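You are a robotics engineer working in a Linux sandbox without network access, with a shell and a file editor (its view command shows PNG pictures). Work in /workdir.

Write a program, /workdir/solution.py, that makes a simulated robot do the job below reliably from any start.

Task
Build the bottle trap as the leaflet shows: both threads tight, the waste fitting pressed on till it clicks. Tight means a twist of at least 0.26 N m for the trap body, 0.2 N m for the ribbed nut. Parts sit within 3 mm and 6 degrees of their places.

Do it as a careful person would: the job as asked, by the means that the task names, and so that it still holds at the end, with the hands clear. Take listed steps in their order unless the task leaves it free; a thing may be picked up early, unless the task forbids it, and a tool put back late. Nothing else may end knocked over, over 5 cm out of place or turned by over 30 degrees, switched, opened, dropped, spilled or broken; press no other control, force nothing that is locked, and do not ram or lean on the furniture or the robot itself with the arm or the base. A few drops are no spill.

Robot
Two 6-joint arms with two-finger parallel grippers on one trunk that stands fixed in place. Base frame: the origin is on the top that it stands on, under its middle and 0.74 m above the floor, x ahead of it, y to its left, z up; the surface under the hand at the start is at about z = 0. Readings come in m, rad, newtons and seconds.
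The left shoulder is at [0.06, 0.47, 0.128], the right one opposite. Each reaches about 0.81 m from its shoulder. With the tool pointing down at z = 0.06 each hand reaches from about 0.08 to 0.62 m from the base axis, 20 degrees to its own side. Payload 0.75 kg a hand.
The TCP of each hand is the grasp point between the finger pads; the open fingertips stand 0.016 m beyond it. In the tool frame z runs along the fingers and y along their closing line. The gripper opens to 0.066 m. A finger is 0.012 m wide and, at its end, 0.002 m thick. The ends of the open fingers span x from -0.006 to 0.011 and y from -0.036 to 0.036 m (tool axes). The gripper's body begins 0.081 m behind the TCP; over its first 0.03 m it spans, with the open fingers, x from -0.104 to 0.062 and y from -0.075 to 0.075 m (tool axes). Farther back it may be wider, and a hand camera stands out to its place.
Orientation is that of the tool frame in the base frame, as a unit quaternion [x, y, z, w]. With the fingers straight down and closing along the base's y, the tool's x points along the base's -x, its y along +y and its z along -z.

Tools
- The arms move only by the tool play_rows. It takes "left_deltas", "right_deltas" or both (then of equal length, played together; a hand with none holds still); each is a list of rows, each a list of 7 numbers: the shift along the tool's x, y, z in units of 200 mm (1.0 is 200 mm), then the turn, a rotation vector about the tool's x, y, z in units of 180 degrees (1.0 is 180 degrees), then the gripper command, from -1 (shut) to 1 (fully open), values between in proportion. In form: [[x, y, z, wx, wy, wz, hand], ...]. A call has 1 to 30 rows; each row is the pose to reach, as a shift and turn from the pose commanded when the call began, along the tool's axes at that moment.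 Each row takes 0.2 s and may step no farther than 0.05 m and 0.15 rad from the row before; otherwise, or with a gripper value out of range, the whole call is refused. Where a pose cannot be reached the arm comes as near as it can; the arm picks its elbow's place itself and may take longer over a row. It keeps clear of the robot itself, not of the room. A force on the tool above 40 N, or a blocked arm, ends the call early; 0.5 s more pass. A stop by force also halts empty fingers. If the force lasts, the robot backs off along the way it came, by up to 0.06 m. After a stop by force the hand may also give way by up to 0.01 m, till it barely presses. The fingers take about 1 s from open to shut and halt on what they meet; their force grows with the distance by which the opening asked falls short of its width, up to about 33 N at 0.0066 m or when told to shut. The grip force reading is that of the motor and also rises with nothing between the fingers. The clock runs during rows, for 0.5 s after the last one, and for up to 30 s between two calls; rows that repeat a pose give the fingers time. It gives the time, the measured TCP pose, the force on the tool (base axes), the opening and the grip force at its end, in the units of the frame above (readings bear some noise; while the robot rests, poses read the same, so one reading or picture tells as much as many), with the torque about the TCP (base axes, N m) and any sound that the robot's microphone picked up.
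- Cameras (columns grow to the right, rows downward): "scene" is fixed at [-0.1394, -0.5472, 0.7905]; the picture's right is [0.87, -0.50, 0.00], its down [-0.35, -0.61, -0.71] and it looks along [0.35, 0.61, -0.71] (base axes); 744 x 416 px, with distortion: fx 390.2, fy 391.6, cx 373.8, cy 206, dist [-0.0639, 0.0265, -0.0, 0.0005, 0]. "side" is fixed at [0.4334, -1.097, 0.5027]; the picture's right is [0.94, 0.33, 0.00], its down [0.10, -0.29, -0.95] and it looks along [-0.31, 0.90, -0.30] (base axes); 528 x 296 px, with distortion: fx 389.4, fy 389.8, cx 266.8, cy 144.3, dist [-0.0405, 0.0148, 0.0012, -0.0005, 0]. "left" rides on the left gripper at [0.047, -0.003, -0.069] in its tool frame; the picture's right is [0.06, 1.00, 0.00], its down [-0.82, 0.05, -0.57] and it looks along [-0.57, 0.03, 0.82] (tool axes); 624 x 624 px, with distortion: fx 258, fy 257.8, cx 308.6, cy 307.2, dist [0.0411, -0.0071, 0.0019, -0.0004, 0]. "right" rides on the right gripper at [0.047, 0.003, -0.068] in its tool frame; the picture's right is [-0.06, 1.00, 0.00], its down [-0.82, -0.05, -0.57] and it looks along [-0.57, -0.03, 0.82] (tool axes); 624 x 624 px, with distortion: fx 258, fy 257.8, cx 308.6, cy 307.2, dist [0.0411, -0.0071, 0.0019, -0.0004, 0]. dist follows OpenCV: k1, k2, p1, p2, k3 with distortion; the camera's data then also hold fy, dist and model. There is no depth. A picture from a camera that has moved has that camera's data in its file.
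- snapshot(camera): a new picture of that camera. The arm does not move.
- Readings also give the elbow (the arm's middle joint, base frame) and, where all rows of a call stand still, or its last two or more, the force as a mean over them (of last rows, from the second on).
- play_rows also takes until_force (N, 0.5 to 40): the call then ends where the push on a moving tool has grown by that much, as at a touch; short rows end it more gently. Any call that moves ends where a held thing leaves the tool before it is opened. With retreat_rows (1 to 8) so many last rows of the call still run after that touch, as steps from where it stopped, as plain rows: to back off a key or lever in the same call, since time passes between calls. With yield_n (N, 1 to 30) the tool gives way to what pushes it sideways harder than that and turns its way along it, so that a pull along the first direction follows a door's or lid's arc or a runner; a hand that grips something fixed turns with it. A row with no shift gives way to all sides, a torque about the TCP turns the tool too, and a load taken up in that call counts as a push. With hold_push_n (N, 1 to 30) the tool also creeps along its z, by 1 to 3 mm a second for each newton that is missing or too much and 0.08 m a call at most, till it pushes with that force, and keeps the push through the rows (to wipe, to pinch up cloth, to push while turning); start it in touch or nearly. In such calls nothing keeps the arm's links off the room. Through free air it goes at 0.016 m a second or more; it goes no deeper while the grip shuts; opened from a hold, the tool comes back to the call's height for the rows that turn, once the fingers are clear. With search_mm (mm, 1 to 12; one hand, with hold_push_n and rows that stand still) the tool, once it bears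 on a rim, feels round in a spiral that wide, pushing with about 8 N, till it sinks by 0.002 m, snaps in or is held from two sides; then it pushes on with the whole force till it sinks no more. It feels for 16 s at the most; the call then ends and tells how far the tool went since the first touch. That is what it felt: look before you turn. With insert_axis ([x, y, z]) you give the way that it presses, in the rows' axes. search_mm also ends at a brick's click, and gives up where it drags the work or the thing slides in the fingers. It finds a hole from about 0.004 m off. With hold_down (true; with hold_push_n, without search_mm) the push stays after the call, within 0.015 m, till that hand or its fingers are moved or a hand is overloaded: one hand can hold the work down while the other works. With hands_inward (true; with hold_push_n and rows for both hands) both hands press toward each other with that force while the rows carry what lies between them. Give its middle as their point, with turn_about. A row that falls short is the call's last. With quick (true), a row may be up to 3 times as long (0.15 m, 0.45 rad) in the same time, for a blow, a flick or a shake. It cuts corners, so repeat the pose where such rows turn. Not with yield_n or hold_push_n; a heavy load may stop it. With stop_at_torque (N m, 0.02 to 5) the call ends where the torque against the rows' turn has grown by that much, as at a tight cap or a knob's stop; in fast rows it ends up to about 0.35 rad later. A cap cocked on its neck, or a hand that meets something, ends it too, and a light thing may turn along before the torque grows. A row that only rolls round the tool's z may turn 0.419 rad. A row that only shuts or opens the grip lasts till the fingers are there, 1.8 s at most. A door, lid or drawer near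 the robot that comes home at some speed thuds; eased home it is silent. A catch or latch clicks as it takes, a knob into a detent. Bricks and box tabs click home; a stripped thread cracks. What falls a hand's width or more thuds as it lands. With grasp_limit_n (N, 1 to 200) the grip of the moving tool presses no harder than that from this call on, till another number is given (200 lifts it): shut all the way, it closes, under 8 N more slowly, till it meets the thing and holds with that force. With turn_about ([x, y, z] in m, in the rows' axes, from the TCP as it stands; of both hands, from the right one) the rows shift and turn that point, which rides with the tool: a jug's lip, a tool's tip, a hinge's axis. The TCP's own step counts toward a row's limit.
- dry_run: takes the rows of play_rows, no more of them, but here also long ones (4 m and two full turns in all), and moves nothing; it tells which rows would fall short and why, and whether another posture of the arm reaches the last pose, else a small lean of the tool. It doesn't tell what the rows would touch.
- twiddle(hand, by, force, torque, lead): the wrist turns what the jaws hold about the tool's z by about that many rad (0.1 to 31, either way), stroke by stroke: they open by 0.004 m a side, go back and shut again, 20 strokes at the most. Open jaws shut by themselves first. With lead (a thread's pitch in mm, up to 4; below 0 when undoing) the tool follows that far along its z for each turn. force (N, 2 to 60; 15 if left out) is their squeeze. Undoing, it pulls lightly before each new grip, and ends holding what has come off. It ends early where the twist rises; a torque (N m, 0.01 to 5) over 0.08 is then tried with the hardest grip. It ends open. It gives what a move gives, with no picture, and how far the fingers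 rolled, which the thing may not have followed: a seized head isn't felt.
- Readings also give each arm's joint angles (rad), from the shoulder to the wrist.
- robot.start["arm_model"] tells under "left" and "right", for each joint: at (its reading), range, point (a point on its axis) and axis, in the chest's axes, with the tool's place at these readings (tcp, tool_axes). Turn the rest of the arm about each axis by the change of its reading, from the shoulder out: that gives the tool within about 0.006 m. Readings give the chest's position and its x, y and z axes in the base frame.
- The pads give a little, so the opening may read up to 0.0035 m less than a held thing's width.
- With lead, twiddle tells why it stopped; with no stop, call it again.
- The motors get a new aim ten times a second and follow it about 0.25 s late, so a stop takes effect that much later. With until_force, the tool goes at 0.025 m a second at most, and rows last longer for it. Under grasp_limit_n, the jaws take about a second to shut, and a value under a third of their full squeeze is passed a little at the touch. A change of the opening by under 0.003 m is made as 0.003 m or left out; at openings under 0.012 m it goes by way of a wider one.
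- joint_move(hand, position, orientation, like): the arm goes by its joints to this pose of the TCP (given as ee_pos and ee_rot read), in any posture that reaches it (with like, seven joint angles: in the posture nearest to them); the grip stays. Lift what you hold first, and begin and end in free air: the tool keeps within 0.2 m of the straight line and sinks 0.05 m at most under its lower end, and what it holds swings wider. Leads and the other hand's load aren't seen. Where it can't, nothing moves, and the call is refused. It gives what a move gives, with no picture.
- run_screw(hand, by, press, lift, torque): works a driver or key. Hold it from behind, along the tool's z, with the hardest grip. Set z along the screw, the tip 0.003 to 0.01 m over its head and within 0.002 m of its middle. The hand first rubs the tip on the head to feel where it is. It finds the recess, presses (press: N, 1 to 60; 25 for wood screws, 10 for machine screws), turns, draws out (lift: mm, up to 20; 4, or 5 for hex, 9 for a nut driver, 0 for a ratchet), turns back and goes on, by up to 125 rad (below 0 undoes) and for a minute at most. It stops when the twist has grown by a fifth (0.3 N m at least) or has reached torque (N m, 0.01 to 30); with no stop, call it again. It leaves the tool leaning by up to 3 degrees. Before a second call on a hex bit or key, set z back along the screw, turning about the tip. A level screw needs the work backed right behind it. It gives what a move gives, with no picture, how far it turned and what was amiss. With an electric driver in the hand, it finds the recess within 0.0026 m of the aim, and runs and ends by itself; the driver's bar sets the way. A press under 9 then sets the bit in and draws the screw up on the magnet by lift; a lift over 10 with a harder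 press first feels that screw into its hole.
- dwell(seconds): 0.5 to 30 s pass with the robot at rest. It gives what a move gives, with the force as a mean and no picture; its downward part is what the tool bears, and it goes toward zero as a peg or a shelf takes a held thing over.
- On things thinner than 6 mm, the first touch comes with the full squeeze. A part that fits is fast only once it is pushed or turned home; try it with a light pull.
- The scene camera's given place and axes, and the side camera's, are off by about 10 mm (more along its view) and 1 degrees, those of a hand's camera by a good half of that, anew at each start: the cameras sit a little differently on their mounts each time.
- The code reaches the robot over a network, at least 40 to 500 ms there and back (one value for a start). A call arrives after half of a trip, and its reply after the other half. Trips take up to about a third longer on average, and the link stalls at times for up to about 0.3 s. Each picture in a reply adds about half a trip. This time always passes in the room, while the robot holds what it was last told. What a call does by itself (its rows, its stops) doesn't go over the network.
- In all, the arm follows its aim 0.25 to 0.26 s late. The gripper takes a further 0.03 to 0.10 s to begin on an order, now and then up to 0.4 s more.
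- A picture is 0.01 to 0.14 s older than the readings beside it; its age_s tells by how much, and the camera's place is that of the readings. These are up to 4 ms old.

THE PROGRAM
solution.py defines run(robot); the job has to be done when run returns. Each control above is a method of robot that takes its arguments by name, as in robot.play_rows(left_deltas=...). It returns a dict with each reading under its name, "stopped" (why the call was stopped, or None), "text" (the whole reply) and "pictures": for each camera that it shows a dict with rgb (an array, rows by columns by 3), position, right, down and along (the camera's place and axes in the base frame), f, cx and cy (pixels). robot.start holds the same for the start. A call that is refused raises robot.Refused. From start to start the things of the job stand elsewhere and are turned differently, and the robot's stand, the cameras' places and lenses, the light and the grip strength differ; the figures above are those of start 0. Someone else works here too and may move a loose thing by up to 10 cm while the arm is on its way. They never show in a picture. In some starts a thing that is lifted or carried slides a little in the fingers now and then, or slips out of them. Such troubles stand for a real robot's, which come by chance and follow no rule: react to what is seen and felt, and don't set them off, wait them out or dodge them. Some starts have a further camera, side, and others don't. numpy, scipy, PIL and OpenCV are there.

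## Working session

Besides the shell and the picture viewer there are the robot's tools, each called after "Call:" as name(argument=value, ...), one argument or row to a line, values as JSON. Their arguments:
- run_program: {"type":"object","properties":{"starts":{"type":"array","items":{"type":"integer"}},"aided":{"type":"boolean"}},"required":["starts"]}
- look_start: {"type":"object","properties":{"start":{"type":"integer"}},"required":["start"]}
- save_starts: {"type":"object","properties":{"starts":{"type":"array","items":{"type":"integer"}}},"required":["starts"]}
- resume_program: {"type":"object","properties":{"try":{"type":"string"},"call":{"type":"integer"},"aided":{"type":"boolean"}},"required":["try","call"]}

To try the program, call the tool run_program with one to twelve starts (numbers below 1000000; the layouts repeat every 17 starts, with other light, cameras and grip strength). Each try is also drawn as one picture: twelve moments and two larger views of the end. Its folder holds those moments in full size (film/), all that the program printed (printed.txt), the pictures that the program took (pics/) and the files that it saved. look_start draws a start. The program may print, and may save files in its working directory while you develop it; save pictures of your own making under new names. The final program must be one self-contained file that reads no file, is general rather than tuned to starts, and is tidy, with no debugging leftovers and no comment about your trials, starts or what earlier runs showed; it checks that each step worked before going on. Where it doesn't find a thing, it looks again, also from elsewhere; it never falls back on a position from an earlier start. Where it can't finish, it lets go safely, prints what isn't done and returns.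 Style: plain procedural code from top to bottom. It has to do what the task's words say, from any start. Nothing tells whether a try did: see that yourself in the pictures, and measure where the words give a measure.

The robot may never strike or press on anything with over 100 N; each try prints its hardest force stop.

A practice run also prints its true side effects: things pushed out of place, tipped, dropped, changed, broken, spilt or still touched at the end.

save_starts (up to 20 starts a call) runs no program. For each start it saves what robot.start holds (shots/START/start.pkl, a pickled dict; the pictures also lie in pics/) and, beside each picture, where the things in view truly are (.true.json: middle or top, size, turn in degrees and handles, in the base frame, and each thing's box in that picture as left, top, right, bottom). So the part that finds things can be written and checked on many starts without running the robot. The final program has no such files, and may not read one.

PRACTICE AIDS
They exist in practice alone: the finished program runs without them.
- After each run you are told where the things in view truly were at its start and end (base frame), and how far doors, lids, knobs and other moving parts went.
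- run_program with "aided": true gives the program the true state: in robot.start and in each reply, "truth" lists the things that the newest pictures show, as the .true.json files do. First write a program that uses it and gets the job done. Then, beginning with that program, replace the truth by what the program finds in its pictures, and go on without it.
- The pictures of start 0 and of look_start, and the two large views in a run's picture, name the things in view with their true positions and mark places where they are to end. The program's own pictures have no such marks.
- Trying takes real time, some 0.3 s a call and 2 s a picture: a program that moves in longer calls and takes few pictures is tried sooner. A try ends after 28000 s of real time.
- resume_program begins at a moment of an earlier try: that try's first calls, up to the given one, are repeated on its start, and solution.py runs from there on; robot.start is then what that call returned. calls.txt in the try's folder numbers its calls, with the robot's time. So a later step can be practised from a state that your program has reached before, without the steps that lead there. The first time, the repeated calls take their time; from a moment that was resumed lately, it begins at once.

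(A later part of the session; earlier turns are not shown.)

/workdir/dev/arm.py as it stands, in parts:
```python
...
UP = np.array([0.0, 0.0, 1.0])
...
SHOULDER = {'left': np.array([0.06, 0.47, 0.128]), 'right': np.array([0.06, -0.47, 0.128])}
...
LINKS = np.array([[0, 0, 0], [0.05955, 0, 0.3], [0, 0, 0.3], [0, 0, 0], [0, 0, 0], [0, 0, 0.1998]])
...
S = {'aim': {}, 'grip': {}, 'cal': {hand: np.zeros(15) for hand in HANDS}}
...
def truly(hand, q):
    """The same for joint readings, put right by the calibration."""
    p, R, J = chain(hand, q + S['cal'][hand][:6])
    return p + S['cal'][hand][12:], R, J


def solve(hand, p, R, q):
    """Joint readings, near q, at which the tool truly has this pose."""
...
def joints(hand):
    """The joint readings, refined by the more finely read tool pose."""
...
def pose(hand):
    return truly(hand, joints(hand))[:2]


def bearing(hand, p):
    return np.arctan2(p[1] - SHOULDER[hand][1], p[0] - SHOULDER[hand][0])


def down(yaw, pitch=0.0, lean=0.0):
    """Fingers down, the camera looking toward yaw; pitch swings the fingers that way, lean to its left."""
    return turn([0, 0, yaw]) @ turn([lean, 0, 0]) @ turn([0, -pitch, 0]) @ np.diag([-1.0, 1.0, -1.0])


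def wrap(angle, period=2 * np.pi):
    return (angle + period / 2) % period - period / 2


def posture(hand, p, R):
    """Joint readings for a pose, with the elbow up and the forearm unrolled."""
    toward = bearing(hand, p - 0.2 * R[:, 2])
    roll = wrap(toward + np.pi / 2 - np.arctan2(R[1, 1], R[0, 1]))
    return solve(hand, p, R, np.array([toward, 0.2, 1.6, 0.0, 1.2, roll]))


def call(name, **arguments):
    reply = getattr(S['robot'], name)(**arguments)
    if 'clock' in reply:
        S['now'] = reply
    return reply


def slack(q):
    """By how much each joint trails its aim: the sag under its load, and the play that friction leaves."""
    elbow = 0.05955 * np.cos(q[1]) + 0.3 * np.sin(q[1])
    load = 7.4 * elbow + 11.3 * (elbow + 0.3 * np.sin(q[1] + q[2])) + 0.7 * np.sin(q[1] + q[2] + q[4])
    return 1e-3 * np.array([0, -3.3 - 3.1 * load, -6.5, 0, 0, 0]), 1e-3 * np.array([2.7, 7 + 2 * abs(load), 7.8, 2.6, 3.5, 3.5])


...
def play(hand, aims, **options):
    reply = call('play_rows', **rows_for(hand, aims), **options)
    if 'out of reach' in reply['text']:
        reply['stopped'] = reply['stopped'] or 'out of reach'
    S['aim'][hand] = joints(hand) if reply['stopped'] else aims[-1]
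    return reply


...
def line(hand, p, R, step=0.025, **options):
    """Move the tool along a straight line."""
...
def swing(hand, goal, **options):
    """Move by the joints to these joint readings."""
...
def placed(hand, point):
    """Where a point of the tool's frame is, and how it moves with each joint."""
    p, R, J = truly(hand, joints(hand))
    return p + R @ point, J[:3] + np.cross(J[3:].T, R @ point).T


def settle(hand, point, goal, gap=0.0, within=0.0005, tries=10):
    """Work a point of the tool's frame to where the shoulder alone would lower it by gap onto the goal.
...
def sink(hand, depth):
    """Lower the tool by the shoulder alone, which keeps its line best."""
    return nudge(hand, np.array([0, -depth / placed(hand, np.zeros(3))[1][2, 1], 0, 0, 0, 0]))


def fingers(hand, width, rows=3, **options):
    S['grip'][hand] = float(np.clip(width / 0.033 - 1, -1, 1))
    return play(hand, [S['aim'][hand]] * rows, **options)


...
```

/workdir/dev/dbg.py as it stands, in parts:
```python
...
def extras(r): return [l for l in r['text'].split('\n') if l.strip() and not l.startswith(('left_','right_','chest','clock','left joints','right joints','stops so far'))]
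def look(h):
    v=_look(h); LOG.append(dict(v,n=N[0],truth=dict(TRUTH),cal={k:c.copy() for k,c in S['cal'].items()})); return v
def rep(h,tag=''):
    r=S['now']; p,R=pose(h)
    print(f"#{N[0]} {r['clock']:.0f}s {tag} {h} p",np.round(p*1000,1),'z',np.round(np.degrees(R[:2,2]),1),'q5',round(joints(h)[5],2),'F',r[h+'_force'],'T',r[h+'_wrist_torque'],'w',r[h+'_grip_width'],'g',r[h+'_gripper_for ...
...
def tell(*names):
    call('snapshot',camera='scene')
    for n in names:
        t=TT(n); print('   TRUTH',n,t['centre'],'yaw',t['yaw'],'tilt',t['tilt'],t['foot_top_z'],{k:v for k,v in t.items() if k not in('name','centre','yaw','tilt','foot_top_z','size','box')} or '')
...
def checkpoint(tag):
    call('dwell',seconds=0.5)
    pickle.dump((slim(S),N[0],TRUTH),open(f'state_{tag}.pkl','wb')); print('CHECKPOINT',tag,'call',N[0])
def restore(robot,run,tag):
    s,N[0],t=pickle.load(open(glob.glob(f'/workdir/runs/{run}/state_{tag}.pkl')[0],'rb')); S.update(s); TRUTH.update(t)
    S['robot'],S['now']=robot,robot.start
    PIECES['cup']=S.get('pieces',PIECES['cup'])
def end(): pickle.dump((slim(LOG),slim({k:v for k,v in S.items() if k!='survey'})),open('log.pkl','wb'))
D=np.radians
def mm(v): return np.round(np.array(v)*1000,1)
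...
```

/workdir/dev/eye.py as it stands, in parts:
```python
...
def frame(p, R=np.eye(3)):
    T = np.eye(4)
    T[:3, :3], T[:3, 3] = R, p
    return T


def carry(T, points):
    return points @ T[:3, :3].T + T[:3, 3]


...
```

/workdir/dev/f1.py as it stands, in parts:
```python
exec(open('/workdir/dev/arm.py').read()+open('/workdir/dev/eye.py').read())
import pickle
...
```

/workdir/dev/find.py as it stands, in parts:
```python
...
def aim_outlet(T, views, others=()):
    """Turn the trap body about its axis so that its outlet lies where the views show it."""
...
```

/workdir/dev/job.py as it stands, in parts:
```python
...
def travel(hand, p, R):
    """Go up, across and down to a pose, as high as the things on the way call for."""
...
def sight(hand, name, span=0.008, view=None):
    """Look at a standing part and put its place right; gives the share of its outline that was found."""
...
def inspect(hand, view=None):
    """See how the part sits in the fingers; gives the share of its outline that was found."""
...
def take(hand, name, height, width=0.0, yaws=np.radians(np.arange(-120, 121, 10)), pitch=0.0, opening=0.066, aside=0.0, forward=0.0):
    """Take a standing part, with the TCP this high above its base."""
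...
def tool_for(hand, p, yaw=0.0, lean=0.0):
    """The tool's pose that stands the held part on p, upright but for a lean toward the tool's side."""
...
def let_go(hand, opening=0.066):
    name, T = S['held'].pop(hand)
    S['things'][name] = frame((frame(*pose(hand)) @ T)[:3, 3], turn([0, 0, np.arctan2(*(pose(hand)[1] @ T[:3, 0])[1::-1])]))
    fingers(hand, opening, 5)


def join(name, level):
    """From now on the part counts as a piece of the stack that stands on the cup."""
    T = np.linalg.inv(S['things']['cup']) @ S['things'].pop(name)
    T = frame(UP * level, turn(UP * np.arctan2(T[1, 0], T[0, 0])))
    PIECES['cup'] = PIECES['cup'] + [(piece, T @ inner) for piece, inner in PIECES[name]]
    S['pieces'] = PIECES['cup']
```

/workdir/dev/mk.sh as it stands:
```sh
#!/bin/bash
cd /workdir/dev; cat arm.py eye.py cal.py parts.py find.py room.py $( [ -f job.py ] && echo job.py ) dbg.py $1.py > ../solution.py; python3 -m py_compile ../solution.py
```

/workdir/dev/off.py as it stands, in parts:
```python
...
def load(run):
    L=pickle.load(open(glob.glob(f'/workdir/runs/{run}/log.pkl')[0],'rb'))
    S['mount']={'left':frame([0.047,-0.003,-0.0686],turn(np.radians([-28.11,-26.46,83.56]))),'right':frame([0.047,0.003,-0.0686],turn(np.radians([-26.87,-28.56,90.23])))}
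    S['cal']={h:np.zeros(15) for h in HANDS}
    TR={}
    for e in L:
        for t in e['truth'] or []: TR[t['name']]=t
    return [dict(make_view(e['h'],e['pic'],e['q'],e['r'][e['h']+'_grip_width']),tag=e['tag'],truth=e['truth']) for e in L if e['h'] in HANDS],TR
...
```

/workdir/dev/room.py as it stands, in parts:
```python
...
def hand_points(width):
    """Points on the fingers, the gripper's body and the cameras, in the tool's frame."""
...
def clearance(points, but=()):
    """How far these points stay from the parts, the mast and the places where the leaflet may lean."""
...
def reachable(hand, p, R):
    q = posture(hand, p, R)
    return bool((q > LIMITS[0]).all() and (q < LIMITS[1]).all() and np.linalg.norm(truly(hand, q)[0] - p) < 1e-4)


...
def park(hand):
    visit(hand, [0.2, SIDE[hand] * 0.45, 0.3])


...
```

```bash
cd /workdir; cat runs/028_start5/printed.txt | cut -c1-170
```

```text
#228 472s  left p [144.   -0.4 127.2] z [0.3 0.4] q5 -1.47 F [0.0, -4.7, 6.1] T [0.31, 0.06, 0.0] w 0.0378 g 32.6
      q [-1.4    0.45   1.281  0.023  1.41  -1.471] aim-q-sag [-0.1 13.7 -1.7 -0.   1.4 -0. ] band [ 2.7 20.6  7.8  2.6  3.5  3.5]
   TRUTH body [0.159, -0.005, 0.085] yaw -23.0 tilt 0 [0.046, 0.124] 
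   TRUTH cup [0.147, 0.0, 0.024] yaw -21.0 tilt 0 [0.0, 0.048] 
#230 474s  left p [144.2  -0.4 127.2] z [0.3 0.4] q5 -1.47 F [-0.8, 7.6, 17.4] T [0.16, 0.23, 0.0] w 0.0378 g 33.1
#231 478s  left p [146.   -1.8 124.9] z [0.5 0.5] q5 2.84 F [-0.9, 6.6, 12.9] T [-0.04, 0.26, 0.09] w 0.0378 g 32.7
   TRUTH body [0.149, 0.012, 0.083] yaw 90.0 tilt 0 [0.044, 0.122] 
   TRUTH cup [0.149, -0.001, 0.024] yaw -26.0 tilt 0 [0.0, 0.048] 
#233 481s eased left p [146.1  -1.9 125. ] z [0.5 0.5] q5 2.85 F [0.1, 0.2, -2.1] T [-0.06, 0.09, -0.02] w 0.0378 g 32.7
#235 487s back left p [145.8  -2.4 125.1] z [0.6 0.4] q5 -2.86 F [1.7, -6.3, 0.4] T [0.26, 0.12, 0.0] w 0.0498 g 0.0
#236 489s shut left p [145.4  -2.4 125.1] z [0.6 0.4] q5 -2.86 F [0.7, -3.9, 0.4] T [0.26, 0.14, 0.02] w 0.0372 g 33.1
   TRUTH body [0.149, 0.012, 0.083] yaw 90.0 tilt 0 [0.044, 0.123] 
   TRUTH cup [0.149, -0.001, 0.024] yaw -27.0 tilt 0 [0.0, 0.049] 
#238 491s pressed left p [145.9  -3.2 124.9] z [0.5 0.4] q5 -2.85 F [-1.5, 7.7, 14.9] T [0.15, 0.27, 0.01] w 0.0372 g 32.8
#239 497s  left p [147.9  -5.3 121.7] z [0.7 0.4] q5 2.84 F [0.5, 0.1, 16.4] T [0.2, -0.04, 0.07] w 0.0369 g 33.5
   TRUTH body [0.143, 0.006, 0.08] yaw 126.0 tilt 0 [0.041, 0.119] 
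   TRUTH cup [0.151, -0.004, 0.024] yaw -36.0 tilt 0 [0.0, 0.048] 
#241 499s eased left p [147.9  -5.4 121.8] z [0.7 0.4] q5 2.84 F [-0.8, 4.4, -0.7] T [0.13, 0.11, 0.02] w 0.0369 g 33.2
#243 505s back left p [147.9  -6.  122.4] z [0.8 0.2] q5 -2.85 F [1.4, -10.4, 2.0] T [0.32, 0.13, -0.01] w 0.0501 g 0.0
#244 507s shut left p [147.9  -6.1 122.4] z [0.8 0.2] q5 -2.85 F [0.6, -0.8, -0.3] T [0.06, 0.09, -0.02] w 0.0369 g 33.4
   TRUTH body [0.143, 0.006, 0.081] yaw 126.0 tilt 0 [0.041, 0.12] 
   TRUTH cup [0.151, -0.005, 0.024] yaw -36.0 tilt 0 [0.0, 0.048] 
CHECKPOINT third call 246
#247 511s pressed left p [147.4  -7.2 122.5] z [0.7 0.2] q5 -2.85 F [-2.2, 15.5, 17.6] T [0.17, 0.03, -0.03] w 0.0369 g 32.8
#248 513s  left p [148.7  -8.  121.6] z [0.8 0.3] q5 -2.41 F [2.6, -3.7, 27.6] T [0.56, 0.19, 0.07] w 0.0369 g 33.0
   TRUTH body [0.15, 0.006, 0.08] yaw 100.0 tilt 0 [0.041, 0.119] 
   TRUTH cup [0.152, -0.007, 0.024] yaw -41.0 tilt 0 [0.0, 0.048] 
#250 516s  left p [148.7  -8.  121.3] z [0.8 0.3] q5 -1.96 F [-0.2, -2.1, 25.8] T [0.55, 0.25, 0.09] w 0.0369 g 32.7
   TRUTH body [0.156, 0.006, 0.08] yaw 74.0 tilt 0 [0.041, 0.119] 
   TRUTH cup [0.152, -0.007, 0.024] yaw -41.0 tilt 0 [0.0, 0.048] 
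#252 519s  left p [149.   -7.8 121. ] z [0.8 0.4] q5 -1.51 F [0.2, 0.1, 24.7] T [0.39, 0.23, 0.17] w 0.0369 g 33.1
   TRUTH body [0.161, 0.002, 0.08] yaw 49.0 tilt 0 [0.041, 0.119] 
   TRUTH cup [0.153, -0.008, 0.024] yaw -42.0 tilt 0 [0.0, 0.048] 
#254 522s  left p [149.4  -7.9 120.6] z [0.9 0.3] q5 -1.06 F [-0.6, 1.6, 22.8] T [0.33, 0.11, 0.1] w 0.0369 g 33.5
   TRUTH body [0.165, -0.003, 0.08] yaw 23.0 tilt 0 [0.041, 0.119] 
   TRUTH cup [0.153, -0.008, 0.024] yaw -43.0 tilt 0 [0.0, 0.048] 
#256 524s  left p [149.7  -8.1 120.1] z [0.9 0.4] q5 -0.61 F [1.2, -4.6, 25.6] T [0.31, 0.3, 0.09] w 0.0369 g 33.1
   TRUTH body [0.166, -0.009, 0.079] yaw -3.0 tilt 0 [0.04, 0.119] 
   TRUTH cup [0.153, -0.008, 0.024] yaw -44.0 tilt 0 [0.0, 0.048] 
#258 527s  left p [150.2  -8.3 119.9] z [0.9 0.3] q5 -0.16 F [2.2, -10.3, 26.0] T [0.5, 0.46, 0.09] w 0.0369 g 32.9
   TRUTH body [0.165, -0.015, 0.079] yaw -29.0 tilt 0 [0.04, 0.118] 
   TRUTH cup [0.153, -0.009, 0.024] yaw -45.0 tilt 0 [0.0, 0.048] 
#260 530s  left p [148.8  -8.7 119.6] z [0.8 0.2] q5 0.29 F [1.1, 1.8, 18.1] T [0.2, 0.37, 0.16] w 0.0369 g 33.0
   TRUTH body [0.159, -0.02, 0.079] yaw -54.0 tilt 0 [0.04, 0.118] 
   TRUTH cup [0.151, -0.01, 0.024] yaw -53.0 tilt 0 [0.0, 0.048] 
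#262 533s  left p [145.7  -9.9 119.5] z [0.4 0. ] q5 0.73 F [0.5, -5.3, 24.9] T [0.51, 0.32, 0.24] w 0.0369 g 32.6
   TRUTH body [0.15, -0.024, 0.079] yaw -80.0 tilt 0 [0.04, 0.118] 
   TRUTH cup [0.148, -0.011, 0.024] yaw -78.0 tilt 0 [0.0, 0.048] 
#264 536s  left p [147.5  -8.9 119.4] z [0.8 0.4] q5 1.18 F [-2.3, 6.5, 18.4] T [-0.12, 0.06, 0.22] w 0.0369 g 32.9
   TRUTH body [0.146, -0.022, 0.079] yaw -105.0 tilt 0 [0.04, 0.118] 
   TRUTH cup [0.149, -0.009, 0.024] yaw -104.0 tilt 0 [0.0, 0.048] 
#266 538s  left p [150.8  -9.5 119.3] z [1.1 0.1] q5 1.63 F [3.2, -9.8, 26.5] T [0.65, -0.05, 0.26] w 0.0369 g 32.4
   TRUTH body [0.144, -0.019, 0.079] yaw -131.0 tilt 0 [0.04, 0.118] 
   TRUTH cup [0.153, -0.009, 0.024] yaw -129.0 tilt 0 [0.0, 0.048] 
#268 541s  left p [151.  -11.1 119.4] z [ 1.2 -0.3] q5 2.08 F [3.1, -11.9, 24.6] T [0.31, 0.04, 0.26] w 0.0369 g 32.7
   TRUTH body [0.141, -0.016, 0.079] yaw -156.0 tilt 0 [0.04, 0.118] 
   TRUTH cup [0.153, -0.01, 0.024] yaw -155.0 tilt 0 [0.0, 0.048] 
#270 544s  left p [150.1 -10.8 119.4] z [ 0.9 -0.2] q5 2.54 F [-1.6, 11.6, 13.5] T [-0.85, 0.1, 0.11] w 0.0369 g 32.7
   TRUTH body [0.139, -0.009, 0.079] yaw 178.0 tilt 0 [0.04, 0.118] 
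   TRUTH cup [0.152, -0.01, 0.024] yaw 179.0 tilt 0 [0.0, 0.048] 
```

```bash
cd /workdir; python3 - <<'EOF'
import re
s=open('dev/arm.py').read()
old=s[s.index('def posture('):s.index('def call(')]
new='''def posture(hand, p, R):
    """Joint readings for a pose, with the elbow up and the forearm unrolled."""
    wrist = p - LINKS[5, 2] * R[:, 2]
    toward = bearing(hand, wrist)
    out, high = np.linalg.norm((wrist - SHOULDER[hand])[:2]), wrist[2] - SHOULDER[hand][2]
    bend, crank = 2 * np.arccos(min(np.hypot(out, high) / 0.606, 0.999)), np.arctan2(LINKS[1, 0], LINKS[1, 2])
    rise = np.arctan2(out, high) - bend / 2
    pitch = np.pi - np.arctan2(R[:2, 2] @ [np.cos(toward), np.sin(toward)], -R[2, 2])
    roll = wrap(toward + np.pi / 2 - np.arctan2(R[1, 1], R[0, 1]))
    return solve(hand, p, R, np.array([toward, rise - crank, bend + crank, 0.0, pitch - rise - bend, roll]))


'''
open('dev/arm.py','w').write(s.replace(old,new))
EOF
cat dev/base.py; cat > dev/t6.py <<'EOF'
exec(open('/workdir/dev/base.py').read())
import pickle
s,n,t=pickle.load(open('/workdir/runs/028_start5/state_third.pkl','rb')); S.update(s)
np.set_printoptions(precision=3,suppress=True,linewidth=200)
h='right'; p=np.array([0.15,0,0.075])
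print(S['cal'])
for tilt in (0,15):
  R=down(bearing(h,p),np.radians(90-tilt))
  for back in (0,0.04,0.07,0.1):
    q=posture(h,p-back*R[:,2],R); print(tilt,back,q,reachable(h,p-back*R[:,2],R))
  p0=np.array([0.2,-0.45,0.3]); a=posture(h,p0,down(bearing(h,p0))); b=posture(h,p-0.07*R[:,2]+UP*0.05,R)
  for q in np.linspace(a,b,8):
    pts=carry(frame(*truly(h,q)[:2]),hand_points(0.066)); print('  ',q,truly(h,q)[0],pts[:,2].min().round(3),round(clearance(pts),3))
EOF
python3 dev/t6.py
```

```text
import sys
for f in ('arm','eye','cal','parts','find','room','off'):
    exec(open(f'/workdir/dev/{f}.py').read())
import json,os
from PIL import Image
D=np.radians
def mm(v): return np.round(np.array(v)*1000,1)
def from_pics(run,first,tag='survey'):
    s,_,tr=pickle.load(open(f'/workdir/runs/{run[:0]}{run}/state_{tag}.pkl','rb')); S.update(s)
    V=[]
    for f in sorted(glob.glob(f'/workdir/runs/{run}/pics/*.json')):
        b=os.path.basename(f); n=int(b[:3]); h=b[4:-5]
        if n<first or h not in HANDS: continue
        j=json.load(open(f)); j['rgb']=np.array(Image.open(f[:-4]+'png').convert('RGB'))
        T=frame(j['position'],Rotation.from_matrix(np.array([j['right'],j['down'],j['along']]).T).as_matrix())@np.linalg.inv(S['mount'][h])
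        cal=S['cal'][h]; S['cal'][h]=np.zeros(15); q=posture(h,T[:3,3],T[:3,:3]); S['cal'][h]=cal
        V.append(dict(make_view(h,j,q,0.0659),n=n))
    return V,tr
{'left': array([ 0.002, -0.004, -0.001, -0.017,  0.011,  0.064, -0.006, -0.001,  0.007,  0.001, -0.004, -0.006,  0.   ,  0.001,  0.   ]), 'right': array([-0.003,  0.004, -0.001,  0.002,  0.018, -0.009,  0.003, -0.001, -0.   ,  0.003,  0.001,  0.016,  0.001, -0.   ,  0.001])}
0 0 [ 1.387  0.496  2.362  0.001 -1.308  0.008] True
0 0.04 [ 1.387  0.458  2.506  0.001 -1.415  0.009] True
0 0.07 [ 1.388  0.44   2.61   0.001 -1.501  0.009] True
0 0.1 [ 1.388  0.434  2.711  0.002 -1.596  0.009] True
   [ 0.149 -0.683  1.909 -0.002  1.894  0.013] [ 0.2  -0.45  0.3 ] 0.284 0.165
   [ 0.326 -0.557  2.013 -0.001  1.44   0.012] [ 0.284 -0.396  0.254] 0.236 0.092
   [ 0.503 -0.432  2.116 -0.001  0.987  0.012] [ 0.337 -0.32   0.211] 0.193 0.033
   [ 0.68  -0.306  2.22  -0.     0.534  0.011] [ 0.352 -0.236  0.175] 0.157 -0.004
   [ 0.857 -0.181  2.323  0.     0.08   0.01 ] [ 0.333 -0.158  0.147] 0.13 0.002
   [ 1.034 -0.056  2.427  0.001 -0.373  0.009] [ 0.283 -0.1    0.129] 0.098 0.041
   [ 1.211  0.07   2.53   0.001 -0.826  0.009] [ 0.214 -0.069  0.121] 0.073 0.03
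   [ 1.388  0.195  2.634  0.002 -1.28   0.008] [ 0.137 -0.069  0.125] 0.061 0.012
15 0 [ 1.387  0.316  2.356  0.001 -0.86   0.008] True
15 0.04 [ 1.387  0.208  2.497  0.002 -0.894  0.007] True
15 0.07 [ 1.388  0.12   2.599  0.002 -0.908  0.007] True
15 0.1 [ 1.388  0.023  2.698  0.003 -0.91   0.007] True
   [ 0.149 -0.683  1.909 -0.002  1.894  0.013] [ 0.2  -0.45  0.3 ] 0.284 0.165
   [ 0.326 -0.597  2.003 -0.001  1.527  0.012] [ 0.264 -0.402  0.263] 0.245 0.11
   [ 0.503 -0.512  2.097 -0.     1.161  0.011] [ 0.305 -0.336  0.228] 0.21 0.071
   [ 0.68  -0.427  2.191  0.     0.795  0.01 ] [ 0.319 -0.262  0.199] 0.18 0.04
   [ 0.857 -0.341  2.285  0.001  0.429  0.009] [ 0.305 -0.19   0.175] 0.157 0.041
   [ 1.034 -0.256  2.379  0.002  0.062  0.008] [ 0.266 -0.129  0.157] 0.14 0.071
   [ 1.211 -0.171  2.473  0.003 -0.304  0.007] [ 0.207 -0.086  0.146] 0.116 0.067
   [ 1.388 -0.085  2.566  0.003 -0.67   0.006] [ 0.137 -0.066  0.143] 0.098 0.05
```

View /workdir/runs/028_start5/film.png

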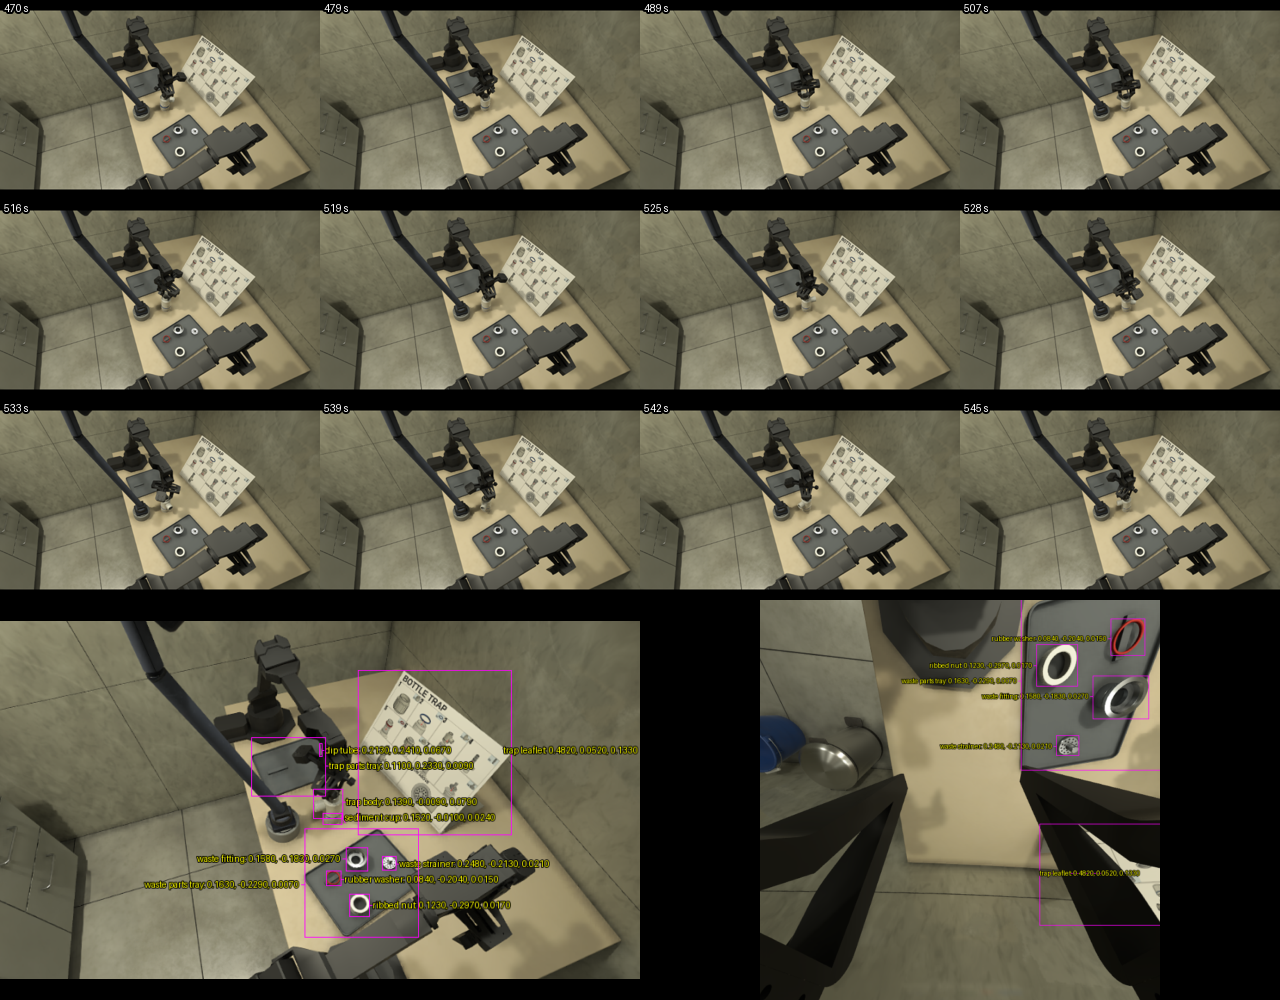

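```bash
cd /workdir; cat > dev/e7.py <<'EOF'
def roll(h,angle,rate=0.2,**o):
    a=S['aim'][h]; n=int(abs(angle)/rate)+1
    return play(h,[a+np.r_[np.zeros(5),angle*k/n] for k in range(1,n+1)]+[a+np.r_[np.zeros(5),angle]]*2,**o)
def press(h,depth):
    q=joints(h); sag,band=slack(q); a=q+sag
    if depth: a[1]+=band[1]-depth/placed(h,np.zeros(3))[1][2,1]
    b=S['aim'][h]
    return play(h,[b+(a-b)*k/3 for k in (1,2,3,3,3)])
def run(robot):
  try:
    restore(robot,'028_start5','third')
    h='left'; o='right'
    press(h,0.015); roll(h,3.6,0.3); rep(h); tell('body','cup')
    press(h,0); rep(h)
    p,R=pose(h); line(h,p+UP*0.056,R,0.01); rep(h); tell('body','cup')
    P=frame(*pose(h))@S['held'][h][1]; base=carry(P,-UP*0.04); print('cup base',mm(base))
    S['things']['cup']=frame(base)
    g=base+UP*0.02; R=down(bearing(o,g),D(78))
    swing(o,posture(o,g-0.26*np.r_[R[:2,2],0]+UP*0.17,down(bearing(o,g))))
    swing(o,posture(o,g-0.07*R[:,2]+UP*0.03,R)); rep(o)
    line(o,g-0.05*R[:,2],R,0.01); rep(o)
    sight(o,'cup')
    g=S['things']['cup'][:3,3]+UP*0.02
    line(o,g,R,0.01); rep(o); look(o)
    fingers(o,0,6); rep(o); rep(h); tell('body','cup')
    checkpoint('held')
    for k in range(25):
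        r=roll(h,0.04); rep(h); tell('body','cup')
        if extras(r): break
    rep(o)
  finally: end()
EOF
dev/mk.sh e7
```

```text
(no output)
```

Call:
resume_program(
  try="028_start5",
  call=246,
  aided=true,
)

```text
start 5: the program ran to its end; ended at 588 s after 61 calls; force stops 0; side effects: trap cup is still touched; picture: runs/029_start5/film.png
truly, at the start (base frame, m): sediment cup middle [0.101, 0.011, 0.024], turned -77.0 degrees; sealing ring middle [0.04, 0.226, 0.014], turned -84.0 degrees; dip tube middle [0.213, 0.241, 0.067], turned -133.0 degrees; rubber washer middle [0.084, -0.204, 0.015], turned -75.0 degrees; waste strainer middle [0.248, -0.213, 0.021], turned -100.0 degrees; trap body middle [0.132, 0.262, 0.043], turned -84.0 degrees; ribbed nut middle [0.123, -0.297, 0.017], turned -86.0 degrees; waste fitting middle [0.158, -0.183, 0.027], turned 138.0 degrees; trap leaflet middle [0.482, 0.052, 0.133], turned -77.0 degrees; trap parts tray middle [0.11, 0.233, 0.009], turned -84.0 degrees; waste parts tray middle [0.163, -0.229, 0.007], turned -75.0 degrees
truly, at the end (base frame, m): sediment cup middle [0.141, -0.005, 0.083], turned -76.0 degrees; sealing ring middle [0.139, -0.005, 0.097], turned 153.0 degrees; dip tube middle [0.213, 0.241, 0.067], turned -133.0 degrees; rubber washer middle [0.084, -0.204, 0.015], turned -75.0 degrees; waste strainer middle [0.248, -0.213, 0.021], turned -100.0 degrees; trap body middle [0.139, -0.02, 0.138], turned -81.0 degrees; ribbed nut middle [0.123, -0.297, 0.017], turned -86.0 degrees; waste fitting middle [0.158, -0.183, 0.027], turned 138.0 degrees; waste parts tray middle [0.163, -0.229, 0.007], turned -75.0 degrees; trap parts tray middle [0.11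, 0.233, 0.009], turned -84.0 degrees; trap leaflet middle [0.482, 0.052, 0.133], turned -77.0 degrees
ody [0.15, -0.021, 0.14] yaw -84.0 tilt 3 [0.098, 0.181] 
   TRUTH cup [0.15, -0.005, 0.085] yaw -79.0 tilt 3 [0.059, 0.111] 
#292 572s  left p [152.2  -5.6 182. ] z [1.3 0.1] q5 1.33 F [-0.5, 9.0, -10.4] T [-0.19, -0.18, 0.28] w 0.0351 g 32.7
   TRUTH body [0.149, -0.02, 0.14] yaw -84.0 tilt 3 [0.098, 0.181] 
   TRUTH cup [0.149, -0.005, 0.085] yaw -79.0 tilt 3 [0.059, 0.111] 
#294 574s  left p [152.1  -5.5 182.2] z [1.3 0.1] q5 1.38 F [1.4, 7.0, -9.5] T [-0.1, -0.15, -0.06] w 0.0342 g 32.9
   TRUTH body [0.147, -0.02, 0.14] yaw -84.0 tilt 3 [0.098, 0.181] 
   TRUTH cup [0.147, -0.005, 0.085] yaw -78.0 tilt 3 [0.059, 0.111] 
#296 576s  left p [152.3  -5.5 182.5] z [1.3 0.1] q5 1.42 F [-0.3, 14.4, -14.3] T [-0.21, -0.14, -0.04] w 0.0333 g 32.8
   TRUTH body [0.146, -0.02, 0.14] yaw -83.0 tilt 3 [0.099, 0.182] 
   TRUTH cup [0.146, -0.004, 0.086] yaw -78.0 tilt 3 [0.06, 0.112] 
#298 578s  left p [152.3  -5.4 182.8] z [1.3 0.2] q5 1.46 F [-1.0, 16.3, -14.3] T [-0.2, -0.09, 0.01] w 0.033 g 32.5
   TRUTH body [0.146, -0.019, 0.14] yaw -83.0 tilt 3 [0.099, 0.182] 
   TRUTH cup [0.146, -0.004, 0.086] yaw -78.0 tilt 3 [0.06, 0.112] 
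#300 580s  left p [152.8  -5.4 182.7] z [1.4 0.2] q5 1.49 F [4.7, -15.1, 2.3] T [0.67, 0.22, 0.18] w 0.0324 g 33.1
   TRUTH body [0.146, -0.019, 0.14] yaw -83.0 tilt 3 [0.099, 0.182] 
   TRUTH cup [0.146, -0.004, 0.086] yaw -78.0 tilt 3 [0.06, 0.112] 
#302 582s  left p [153.1  -5.4 182.7] z [1.5 0.1] q5 1.54 F [3.0, 0.7, -4.9] T [0.24, -0.01, 0.14] w 0.0318 g 33.0
   TRUTH body [0.145, -0.019, 0.14] yaw -83.0 tilt 3 [0.099, 0.182] 
   TRUTH cup [0.145, -0.004, 0.086] yaw -78.0 tilt 3 [0.06, 0.112] 
#304 584s  left p [153.5  -5.5 183. ] z [1.5 0.1] q5 1.57 F [0.4, 8.2, -10.3] T [0.09, -0.07, 0.14] w 0.0315 g 33.4
   TRUTH body [0.145, -0.019, 0.141] yaw -83.0 tilt 3 [0.099, 0.182] 
   TRUTH cup [0.145, -0.004, 0.086] yaw -78.0 tilt 3 [0.06, 0.112] 
   ! 306 play_rows stopped in row 3 (left hand): the held thing left the tool; the commanded pose is now the measured one stopped in row 3 (left hand): the held thing left the tool; the commanded pose is now the measured one
#306 587s  left p [156.1  -5.8 183.8] z [ 2.  -0.1] q5 1.62 F [-2.1, 10.9, -5.6] T [-0.41, -0.08, -0.04] w 0.0 g 26.1
   TRUTH body [0.139, -0.02, 0.138] yaw -81.0 tilt 5 [0.095, 0.18] 
   TRUTH cup [0.141, -0.005, 0.083] yaw -76.0 tilt 5 [0.056, 0.11] 
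#307 587s  right p [140.3  -2.9  75.6] z [ 9.4 55.2] q5 -0.03 F [-0.9, 0.5, -3.3] T [0.42, -0.07, 0.0] w 0.0531 g 31.4
```

```bash
cd /workdir; cat runs/029_start5/printed.txt | cut -c1-170
```

```text
#248 515s  left p [148.3  -8.2 120.5] z [0.9 0.3] q5 0.74 F [-1.4, 4.7, 13.5] T [0.12, -0.17, 0.16] w 0.0369 g 33.0
   TRUTH body [0.153, -0.022, 0.079] yaw -80.0 tilt 0 [0.04, 0.118] 
   TRUTH cup [0.151, -0.009, 0.024] yaw -78.0 tilt 0 [0.0, 0.048] 
#250 517s  left p [148.2  -8.1 120.5] z [0.9 0.4] q5 0.74 F [1.8, -2.4, 0.0] T [-0.14, 0.06, -0.02] w 0.0369 g 33.0
#251 520s  left p [147.7  -8.2 175.1] z [0.9 0.8] q5 0.74 F [1.1, -1.4, -9.2] T [-0.42, -0.06, 0.0] w 0.0369 g 33.7
   TRUTH body [0.153, -0.021, 0.134] yaw -80.0 tilt 0 [0.095, 0.173] 
   TRUTH cup [0.15, -0.008, 0.079] yaw -79.0 tilt 0 [0.055, 0.103] 
cup base [149.6  -6.9  54.6]
#254 528s  right p [135.  -74.3 118.7] z [10.4 55. ] q5 0.01 F [-0.5, 3.7, 7.6] T [-0.45, 0.11, 0.01] w 0.066 g 0.1
#255 531s  right p [142.  -53.2  84.7] z [10.9 54.9] q5 0.01 F [-3.7, -8.7, 8.2] T [-0.42, 0.17, -0.04] w 0.066 g 0.1
   sight cup [149.1  -8.7  55.3] moved [-0.6 -1.8  0.7] 0.49
#258 536s  right p [148.1  -6.8  74.8] z [10.6 55. ] q5 0.01 F [-0.5, -12.0, 5.3] T [0.37, -0.08, 0.1] w 0.066 g 0.1
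#261 540s  right p [148.7  -5.9  74.9] z [10.6 55. ] q5 0.0 F [-1.4, -7.8, 7.6] T [-0.4, 0.09, -0.2] w 0.0534 g 33.0
#261 540s  left p [147.   -7.5 180.1] z [0.8 0.1] q5 0.74 F [-0.2, -5.9, -3.7] T [-0.07, 0.03, 0.02] w 0.0369 g 33.1
   TRUTH body [0.152, -0.02, 0.139] yaw -80.0 tilt 1 [0.099, 0.179] 
   TRUTH cup [0.15, -0.006, 0.084] yaw -79.0 tilt 1 [0.059, 0.109] 
CHECKPOINT held call 263
#264 544s  left p [147.3  -7.2 180.6] z [0.8 0.1] q5 0.76 F [-1.1, -3.1, -6.3] T [-0.06, 0.08, 0.31] w 0.0369 g 32.6
   TRUTH body [0.152, -0.02, 0.139] yaw -81.0 tilt 1 [0.099, 0.179] 
   TRUTH cup [0.151, -0.006, 0.084] yaw -79.0 tilt 1 [0.059, 0.109] 
#266 546s  left p [148.   -7.  180.9] z [0.8 0.1] q5 0.79 F [-1.6, -0.2, -5.8] T [0.14, 0.07, 0.59] w 0.0369 g 33.1
   TRUTH body [0.152, -0.02, 0.139] yaw -83.0 tilt 1 [0.099, 0.179] 
   TRUTH cup [0.151, -0.006, 0.085] yaw -79.0 tilt 1 [0.06, 0.109] 
#268 548s  left p [148.5  -6.9 181.2] z [0.8 0. ] q5 0.82 F [-0.3, -2.3, -6.2] T [0.24, 0.09, 0.64] w 0.0369 g 32.8
   TRUTH body [0.153, -0.02, 0.139] yaw -83.0 tilt 1 [0.099, 0.18] 
   TRUTH cup [0.152, -0.006, 0.085] yaw -79.0 tilt 1 [0.06, 0.11] 
#270 550s  left p [148.8  -6.4 181.4] z [0.8 0.1] q5 0.86 F [2.7, -17.2, 3.6] T [0.72, 0.49, 0.73] w 0.0369 g 33.1
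   TRUTH body [0.153, -0.02, 0.139] yaw -83.0 tilt 1 [0.099, 0.18] 
   TRUTH cup [0.152, -0.006, 0.085] yaw -79.0 tilt 1 [0.06, 0.11] 
#272 552s  left p [149.4  -6.4 181.1] z [0.7 0.1] q5 0.91 F [-0.9, 1.3, -6.9] T [0.19, 0.09, 0.7] w 0.0372 g 33.4
   TRUTH body [0.153, -0.02, 0.139] yaw -84.0 tilt 2 [0.099, 0.18] 
   TRUTH cup [0.152, -0.006, 0.085] yaw -79.0 tilt 2 [0.06, 0.11] 
#274 554s  left p [149.8  -6.5 181.3] z [0.7 0. ] q5 0.94 F [0.6, -3.7, -4.1] T [0.46, 0.13, 0.65] w 0.0372 g 32.9
   TRUTH body [0.153, -0.02, 0.139] yaw -84.0 tilt 2 [0.099, 0.18] 
   TRUTH cup [0.152, -0.006, 0.085] yaw -79.0 tilt 2 [0.06, 0.11] 
#276 556s  left p [150.4  -6.5 181.2] z [0.9 0. ] q5 0.99 F [2.3, -9.2, -0.6] T [0.57, 0.11, 0.64] w 0.0375 g 33.3
   TRUTH body [0.153, -0.021, 0.139] yaw -84.0 tilt 2 [0.099, 0.18] 
   TRUTH cup [0.152, -0.006, 0.085] yaw -79.0 tilt 2 [0.06, 0.11] 
#278 558s  left p [150.4  -6.4 181.3] z [0.9 0. ] q5 1.05 F [1.6, 1.3, -6.0] T [0.31, 0.12, 0.2] w 0.0369 g 32.9
   TRUTH body [0.152, -0.021, 0.139] yaw -84.0 tilt 2 [0.098, 0.18] 
   TRUTH cup [0.151, -0.006, 0.085] yaw -79.0 tilt 2 [0.059, 0.11] 
#280 560s  left p [150.6  -6.3 181.4] z [0.9 0. ] q5 1.09 F [-0.2, 4.6, -7.9] T [0.09, 0.15, 0.24] w 0.0366 g 33.0
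   TRUTH body [0.151, -0.021, 0.139] yaw -84.0 tilt 2 [0.098, 0.181] 
   TRUTH cup [0.151, -0.005, 0.085] yaw -79.0 tilt 2 [0.059, 0.111] 
#282 562s  left p [150.8  -6.3 181.5] z [1.1 0. ] q5 1.13 F [3.1, -8.2, 0.0] T [0.6, 0.12, 0.31] w 0.0363 g 32.6
   TRUTH body [0.151, -0.021, 0.139] yaw -84.0 tilt 3 [0.098, 0.181] 
   TRUTH cup [0.151, -0.005, 0.085] yaw -79.0 tilt 3 [0.059, 0.111] 
#284 564s  left p [151.   -6.1 181.4] z [1.1 0.1] q5 1.15 F [3.0, -3.8, -3.4] T [0.49, 0.15, 0.43] w 0.0363 g 33.3
   TRUTH body [0.15, -0.021, 0.139] yaw -84.0 tilt 3 [0.098, 0.181] 
   TRUTH cup [0.15, -0.005, 0.085] yaw -79.0 tilt 3 [0.059, 0.111] 
#286 566s  left p [151.2  -6.  181.5] z [1.2 0.1] q5 1.19 F [0.5, 0.8, -6.8] T [0.14, 0.11, 0.44] w 0.036 g 33.3
   TRUTH body [0.15, -0.021, 0.139] yaw -84.0 tilt 3 [0.098, 0.181] 
   TRUTH cup [0.15, -0.005, 0.085] yaw -79.0 tilt 3 [0.059, 0.111] 
#288 568s  left p [151.6  -6.  181.8] z [1.2 0. ] q5 1.23 F [2.3, -2.3, -3.9] T [0.44, 0.21, 0.57] w 0.036 g 32.8
   TRUTH body [0.15, -0.021, 0.14] yaw -84.0 tilt 3 [0.098, 0.181] 
   TRUTH cup [0.15, -0.005, 0.085] yaw -79.0 tilt 3 [0.059, 0.111] 
#290 570s  left p [152.   -5.7 181.9] z [1.2 0.1] q5 1.27 F [3.1, -0.5, -4.0] T [0.43, 0.26, 0.52] w 0.036 g 33.0
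   TRUTH body [0.15, -0.021, 0.14] yaw -84.0 tilt 3 [0.098, 0.181] 
   TRUTH cup [0.15, -0.005, 0.085] yaw -79.0 tilt 3 [0.059, 0.111] 
#292 572s  left p [152.2  -5.6 182. ] z [1.3 0.1] q5 1.33 F [-0.5, 9.0, -10.4] T [-0.19, -0.18, 0.28] w 0.0351 g 32.7
   TRUTH body [0.149, -0.02, 0.14] yaw -84.0 tilt 3 [0.098, 0.181] 
   TRUTH cup [0.149, -0.005, 0.085] yaw -79.0 tilt 3 [0.059, 0.111] 
#294 574s  left p [152.1  -5.5 182.2] z [1.3 0.1] q5 1.38 F [1.4, 7.0, -9.5] T [-0.1, -0.15, -0.06] w 0.0342 g 32.9
   TRUTH body [0.147, -0.02, 0.14] yaw -84.0 tilt 3 [0.098, 0.181] 
   TRUTH cup [0.147, -0.005, 0.085] yaw -78.0 tilt 3 [0.059, 0.111] 
#296 576s  left p [152.3  -5.5 182.5] z [1.3 0.1] q5 1.42 F [-0.3, 14.4, -14.3] T [-0.21, -0.14, -0.04] w 0.0333 g 32.8
   TRUTH body [0.146, -0.02, 0.14] yaw -83.0 tilt 3 [0.099, 0.182] 
   TRUTH cup [0.146, -0.004, 0.086] yaw -78.0 tilt 3 [0.06, 0.112] 
#298 578s  left p [152.3  -5.4 182.8] z [1.3 0.2] q5 1.46 F [-1.0, 16.3, -14.3] T [-0.2, -0.09, 0.01] w 0.033 g 32.5
   TRUTH body [0.146, -0.019, 0.14] yaw -83.0 tilt 3 [0.099, 0.182] 
   TRUTH cup [0.146, -0.004, 0.086] yaw -78.0 tilt 3 [0.06, 0.112] 
#300 580s  left p [152.8  -5.4 182.7] z [1.4 0.2] q5 1.49 F [4.7, -15.1, 2.3] T [0.67, 0.22, 0.18] w 0.0324 g 33.1
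   TRUTH body [0.146, -0.019, 0.14] yaw -83.0 tilt 3 [0.099, 0.182] 
   TRUTH cup [0.146, -0.004, 0.086] yaw -78.0 tilt 3 [0.06, 0.112] 
#302 582s  left p [153.1  -5.4 182.7] z [1.5 0.1] q5 1.54 F [3.0, 0.7, -4.9] T [0.24, -0.01, 0.14] w 0.0318 g 33.0
   TRUTH body [0.145, -0.019, 0.14] yaw -83.0 tilt 3 [0.099, 0.182] 
   TRUTH cup [0.145, -0.004, 0.086] yaw -78.0 tilt 3 [0.06, 0.112] 
#304 584s  left p [153.5  -5.5 183. ] z [1.5 0.1] q5 1.57 F [0.4, 8.2, -10.3] T [0.09, -0.07, 0.14] w 0.0315 g 33.4
   TRUTH body [0.145, -0.019, 0.141] yaw -83.0 tilt 3 [0.099, 0.182] 
   TRUTH cup [0.145, -0.004, 0.086] yaw -78.0 tilt 3 [0.06, 0.112] 
   ! 306 play_rows stopped in row 3 (left hand): the held thing left the tool; the commanded pose is now the measured one stopped in row 3 (left hand): the held thing lef
#306 587s  left p [156.1  -5.8 183.8] z [ 2.  -0.1] q5 1.62 F [-2.1, 10.9, -5.6] T [-0.41, -0.08, -0.04] w 0.0 g 26.1
   TRUTH body [0.139, -0.02, 0.138] yaw -81.0 tilt 5 [0.095, 0.18] 
   TRUTH cup [0.141, -0.005, 0.083] yaw -76.0 tilt 5 [0.056, 0.11] 
#307 587s  right p [140.3  -2.9  75.6] z [ 9.4 55.2] q5 -0.03 F [-0.9, 0.5, -3.3] T [0.42, -0.07, 0.0] w 0.0531 g 31.4
```

```bash
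cd /workdir; cat >> dev/job.py <<'EOF'


def offer(hand, level, yaw=0.0, gap=0.003):
    """Look at the held part and at the stack, and hold the part's base this gap above that level of the stack."""
    p, R = tool_for(hand, carry(S['things']['cup'], UP * (level + 0.014)), yaw)
    travel(hand, p - R[:, 0] * 0.045, R)
    view = look(hand)
    inspect(hand, view)
    sight(hand, 'cup', view=view)
    top = carry(S['things']['cup'], UP * level)
    line(hand, *tool_for(hand, top + UP * 0.012, yaw))
    line(hand, *tool_for(hand, top + UP * (gap + 0.001), yaw), 0.004)
    point = S['held'][hand][1][:3, 3]
    ok = settle(hand, point, top, gap, 0.0004)
    print('   offered', ok, mm(placed(hand, point)[0] - top))
    return point, top


def roll(hand, angle, rate=0.3, **options):
    count = int(abs(angle) / rate) + 1
    return play(hand, [S['aim'][hand] + np.eye(6)[5] * angle * min(k / count, 1) for k in range(1, count + 3)], **options)


def press(hand, depth):
    """Aim this far below where the tool is, which pushes with about a newton for each millimetre; 0 sets the arm at ease."""
    q = joints(hand)
    sag, band = slack(q)
    aim = q + sag + np.eye(6)[1] * (band[1] * (depth > 0) - depth / placed(hand, np.zeros(3))[1][2, 1])
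    return play(hand, [S['aim'][hand] + (aim - S['aim'][hand]) * min(k / 3, 1) for k in range(1, 6)])


def twist(hand):
    """The torque about the tool's z with which the hand turns the work."""
    return -float(np.dot(call('dwell', seconds=0.5)[hand + '_wrist_torque'], pose(hand)[1][:, 2]))


def steady(hand, height, tilt):
    """Take the stack from the side, at this height above its base."""
    p = carry(S['things']['cup'], UP * height)
    R = down(bearing(hand, p), np.pi / 2 - tilt)
    swing(hand, posture(hand, np.r_[p[:2] - 0.26 * R[:2, 2], 0.26], down(bearing(hand, p))))
    swing(hand, posture(hand, p - 0.07 * R[:, 2] + UP * 0.04, R))
    line(hand, p - 0.05 * R[:, 2], R, 0.01)
    sight(hand, 'cup')
    line(hand, carry(S['things']['cup'], UP * height), R, 0.01)
    press(hand, 0)
    fingers(hand, 0, 6)


def withdraw(hand):
    fingers(hand, 0.066, 5)
    p, R = pose(hand)
    line(hand, p - 0.06 * R[:, 2] + UP * 0.005, R, 0.01)
    line(hand, p - 0.07 * R[:, 2] + UP * 0.05, R)
    swing(hand, posture(hand, np.r_[p[:2] - 0.26 * R[:2, 2], 0.26], down(bearing(hand, p))))
    park(hand)
EOF
cat > dev/e7.py <<'EOF'
def run(robot):
  try:
    restore(robot,'029_start5','held')
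    h='left'; o='right'
    press(h,0); rep(h)
    for k in range(10):
        roll(h,0.02); t=-twist(h); print('twist',round(t,2))
        if t>0.48: break
    press(h,0); rep(h); tell('body','cup')
    withdraw(o); rep(h); tell('body','cup')
    T=S['held'][h][1]; inspect(h)
    name,T=S['held'][h]
    P=frame(*pose(h))@T; T2=np.linalg.inv(frame(*pose(h)))@aim_outlet(P,[look(h)]); print('outlet',np.degrees(np.arctan2(P[1,0],P[0,0])),np.degrees(np.arctan2(*((frame(*pose(h))@T2)[1::-1,0]))))
    spot=np.array([0.15,0,0.001])
    yaw=-joints(h)[5]
    p,R=tool_for(h,spot+UP*0.05,yaw); line(h,p,R)
    line(h,p-UP*0.008,R,0.004); sink(h,0.005); press(h,0); rep(h)
    S['held'][h]=name,T2
    let_go(h,0.056); S['things']['cup']=frame(np.r_[S['things']['body'][:2,3],0.001]); join('body',0.04)
    p,R=pose(h); line(h,p+UP*0.05,R); sight(h,'cup'); tell('body','cup','tube')
    checkpoint('body')
    p,R=take(h,'tube',0.095); line(h,p+UP*0.03,R,0.006); inspect(h); tell('tube')
    point,top=offer(h,0.118); tell('tube','cup')
    checkpoint('tube_over')
    for k in range(3): sink(h,0.004); print(mm(placed(h,point)[0]-top)); rep(h); tell('tube','cup')
  finally: end()
EOF
dev/mk.sh e7
```

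```text
(no output)
```

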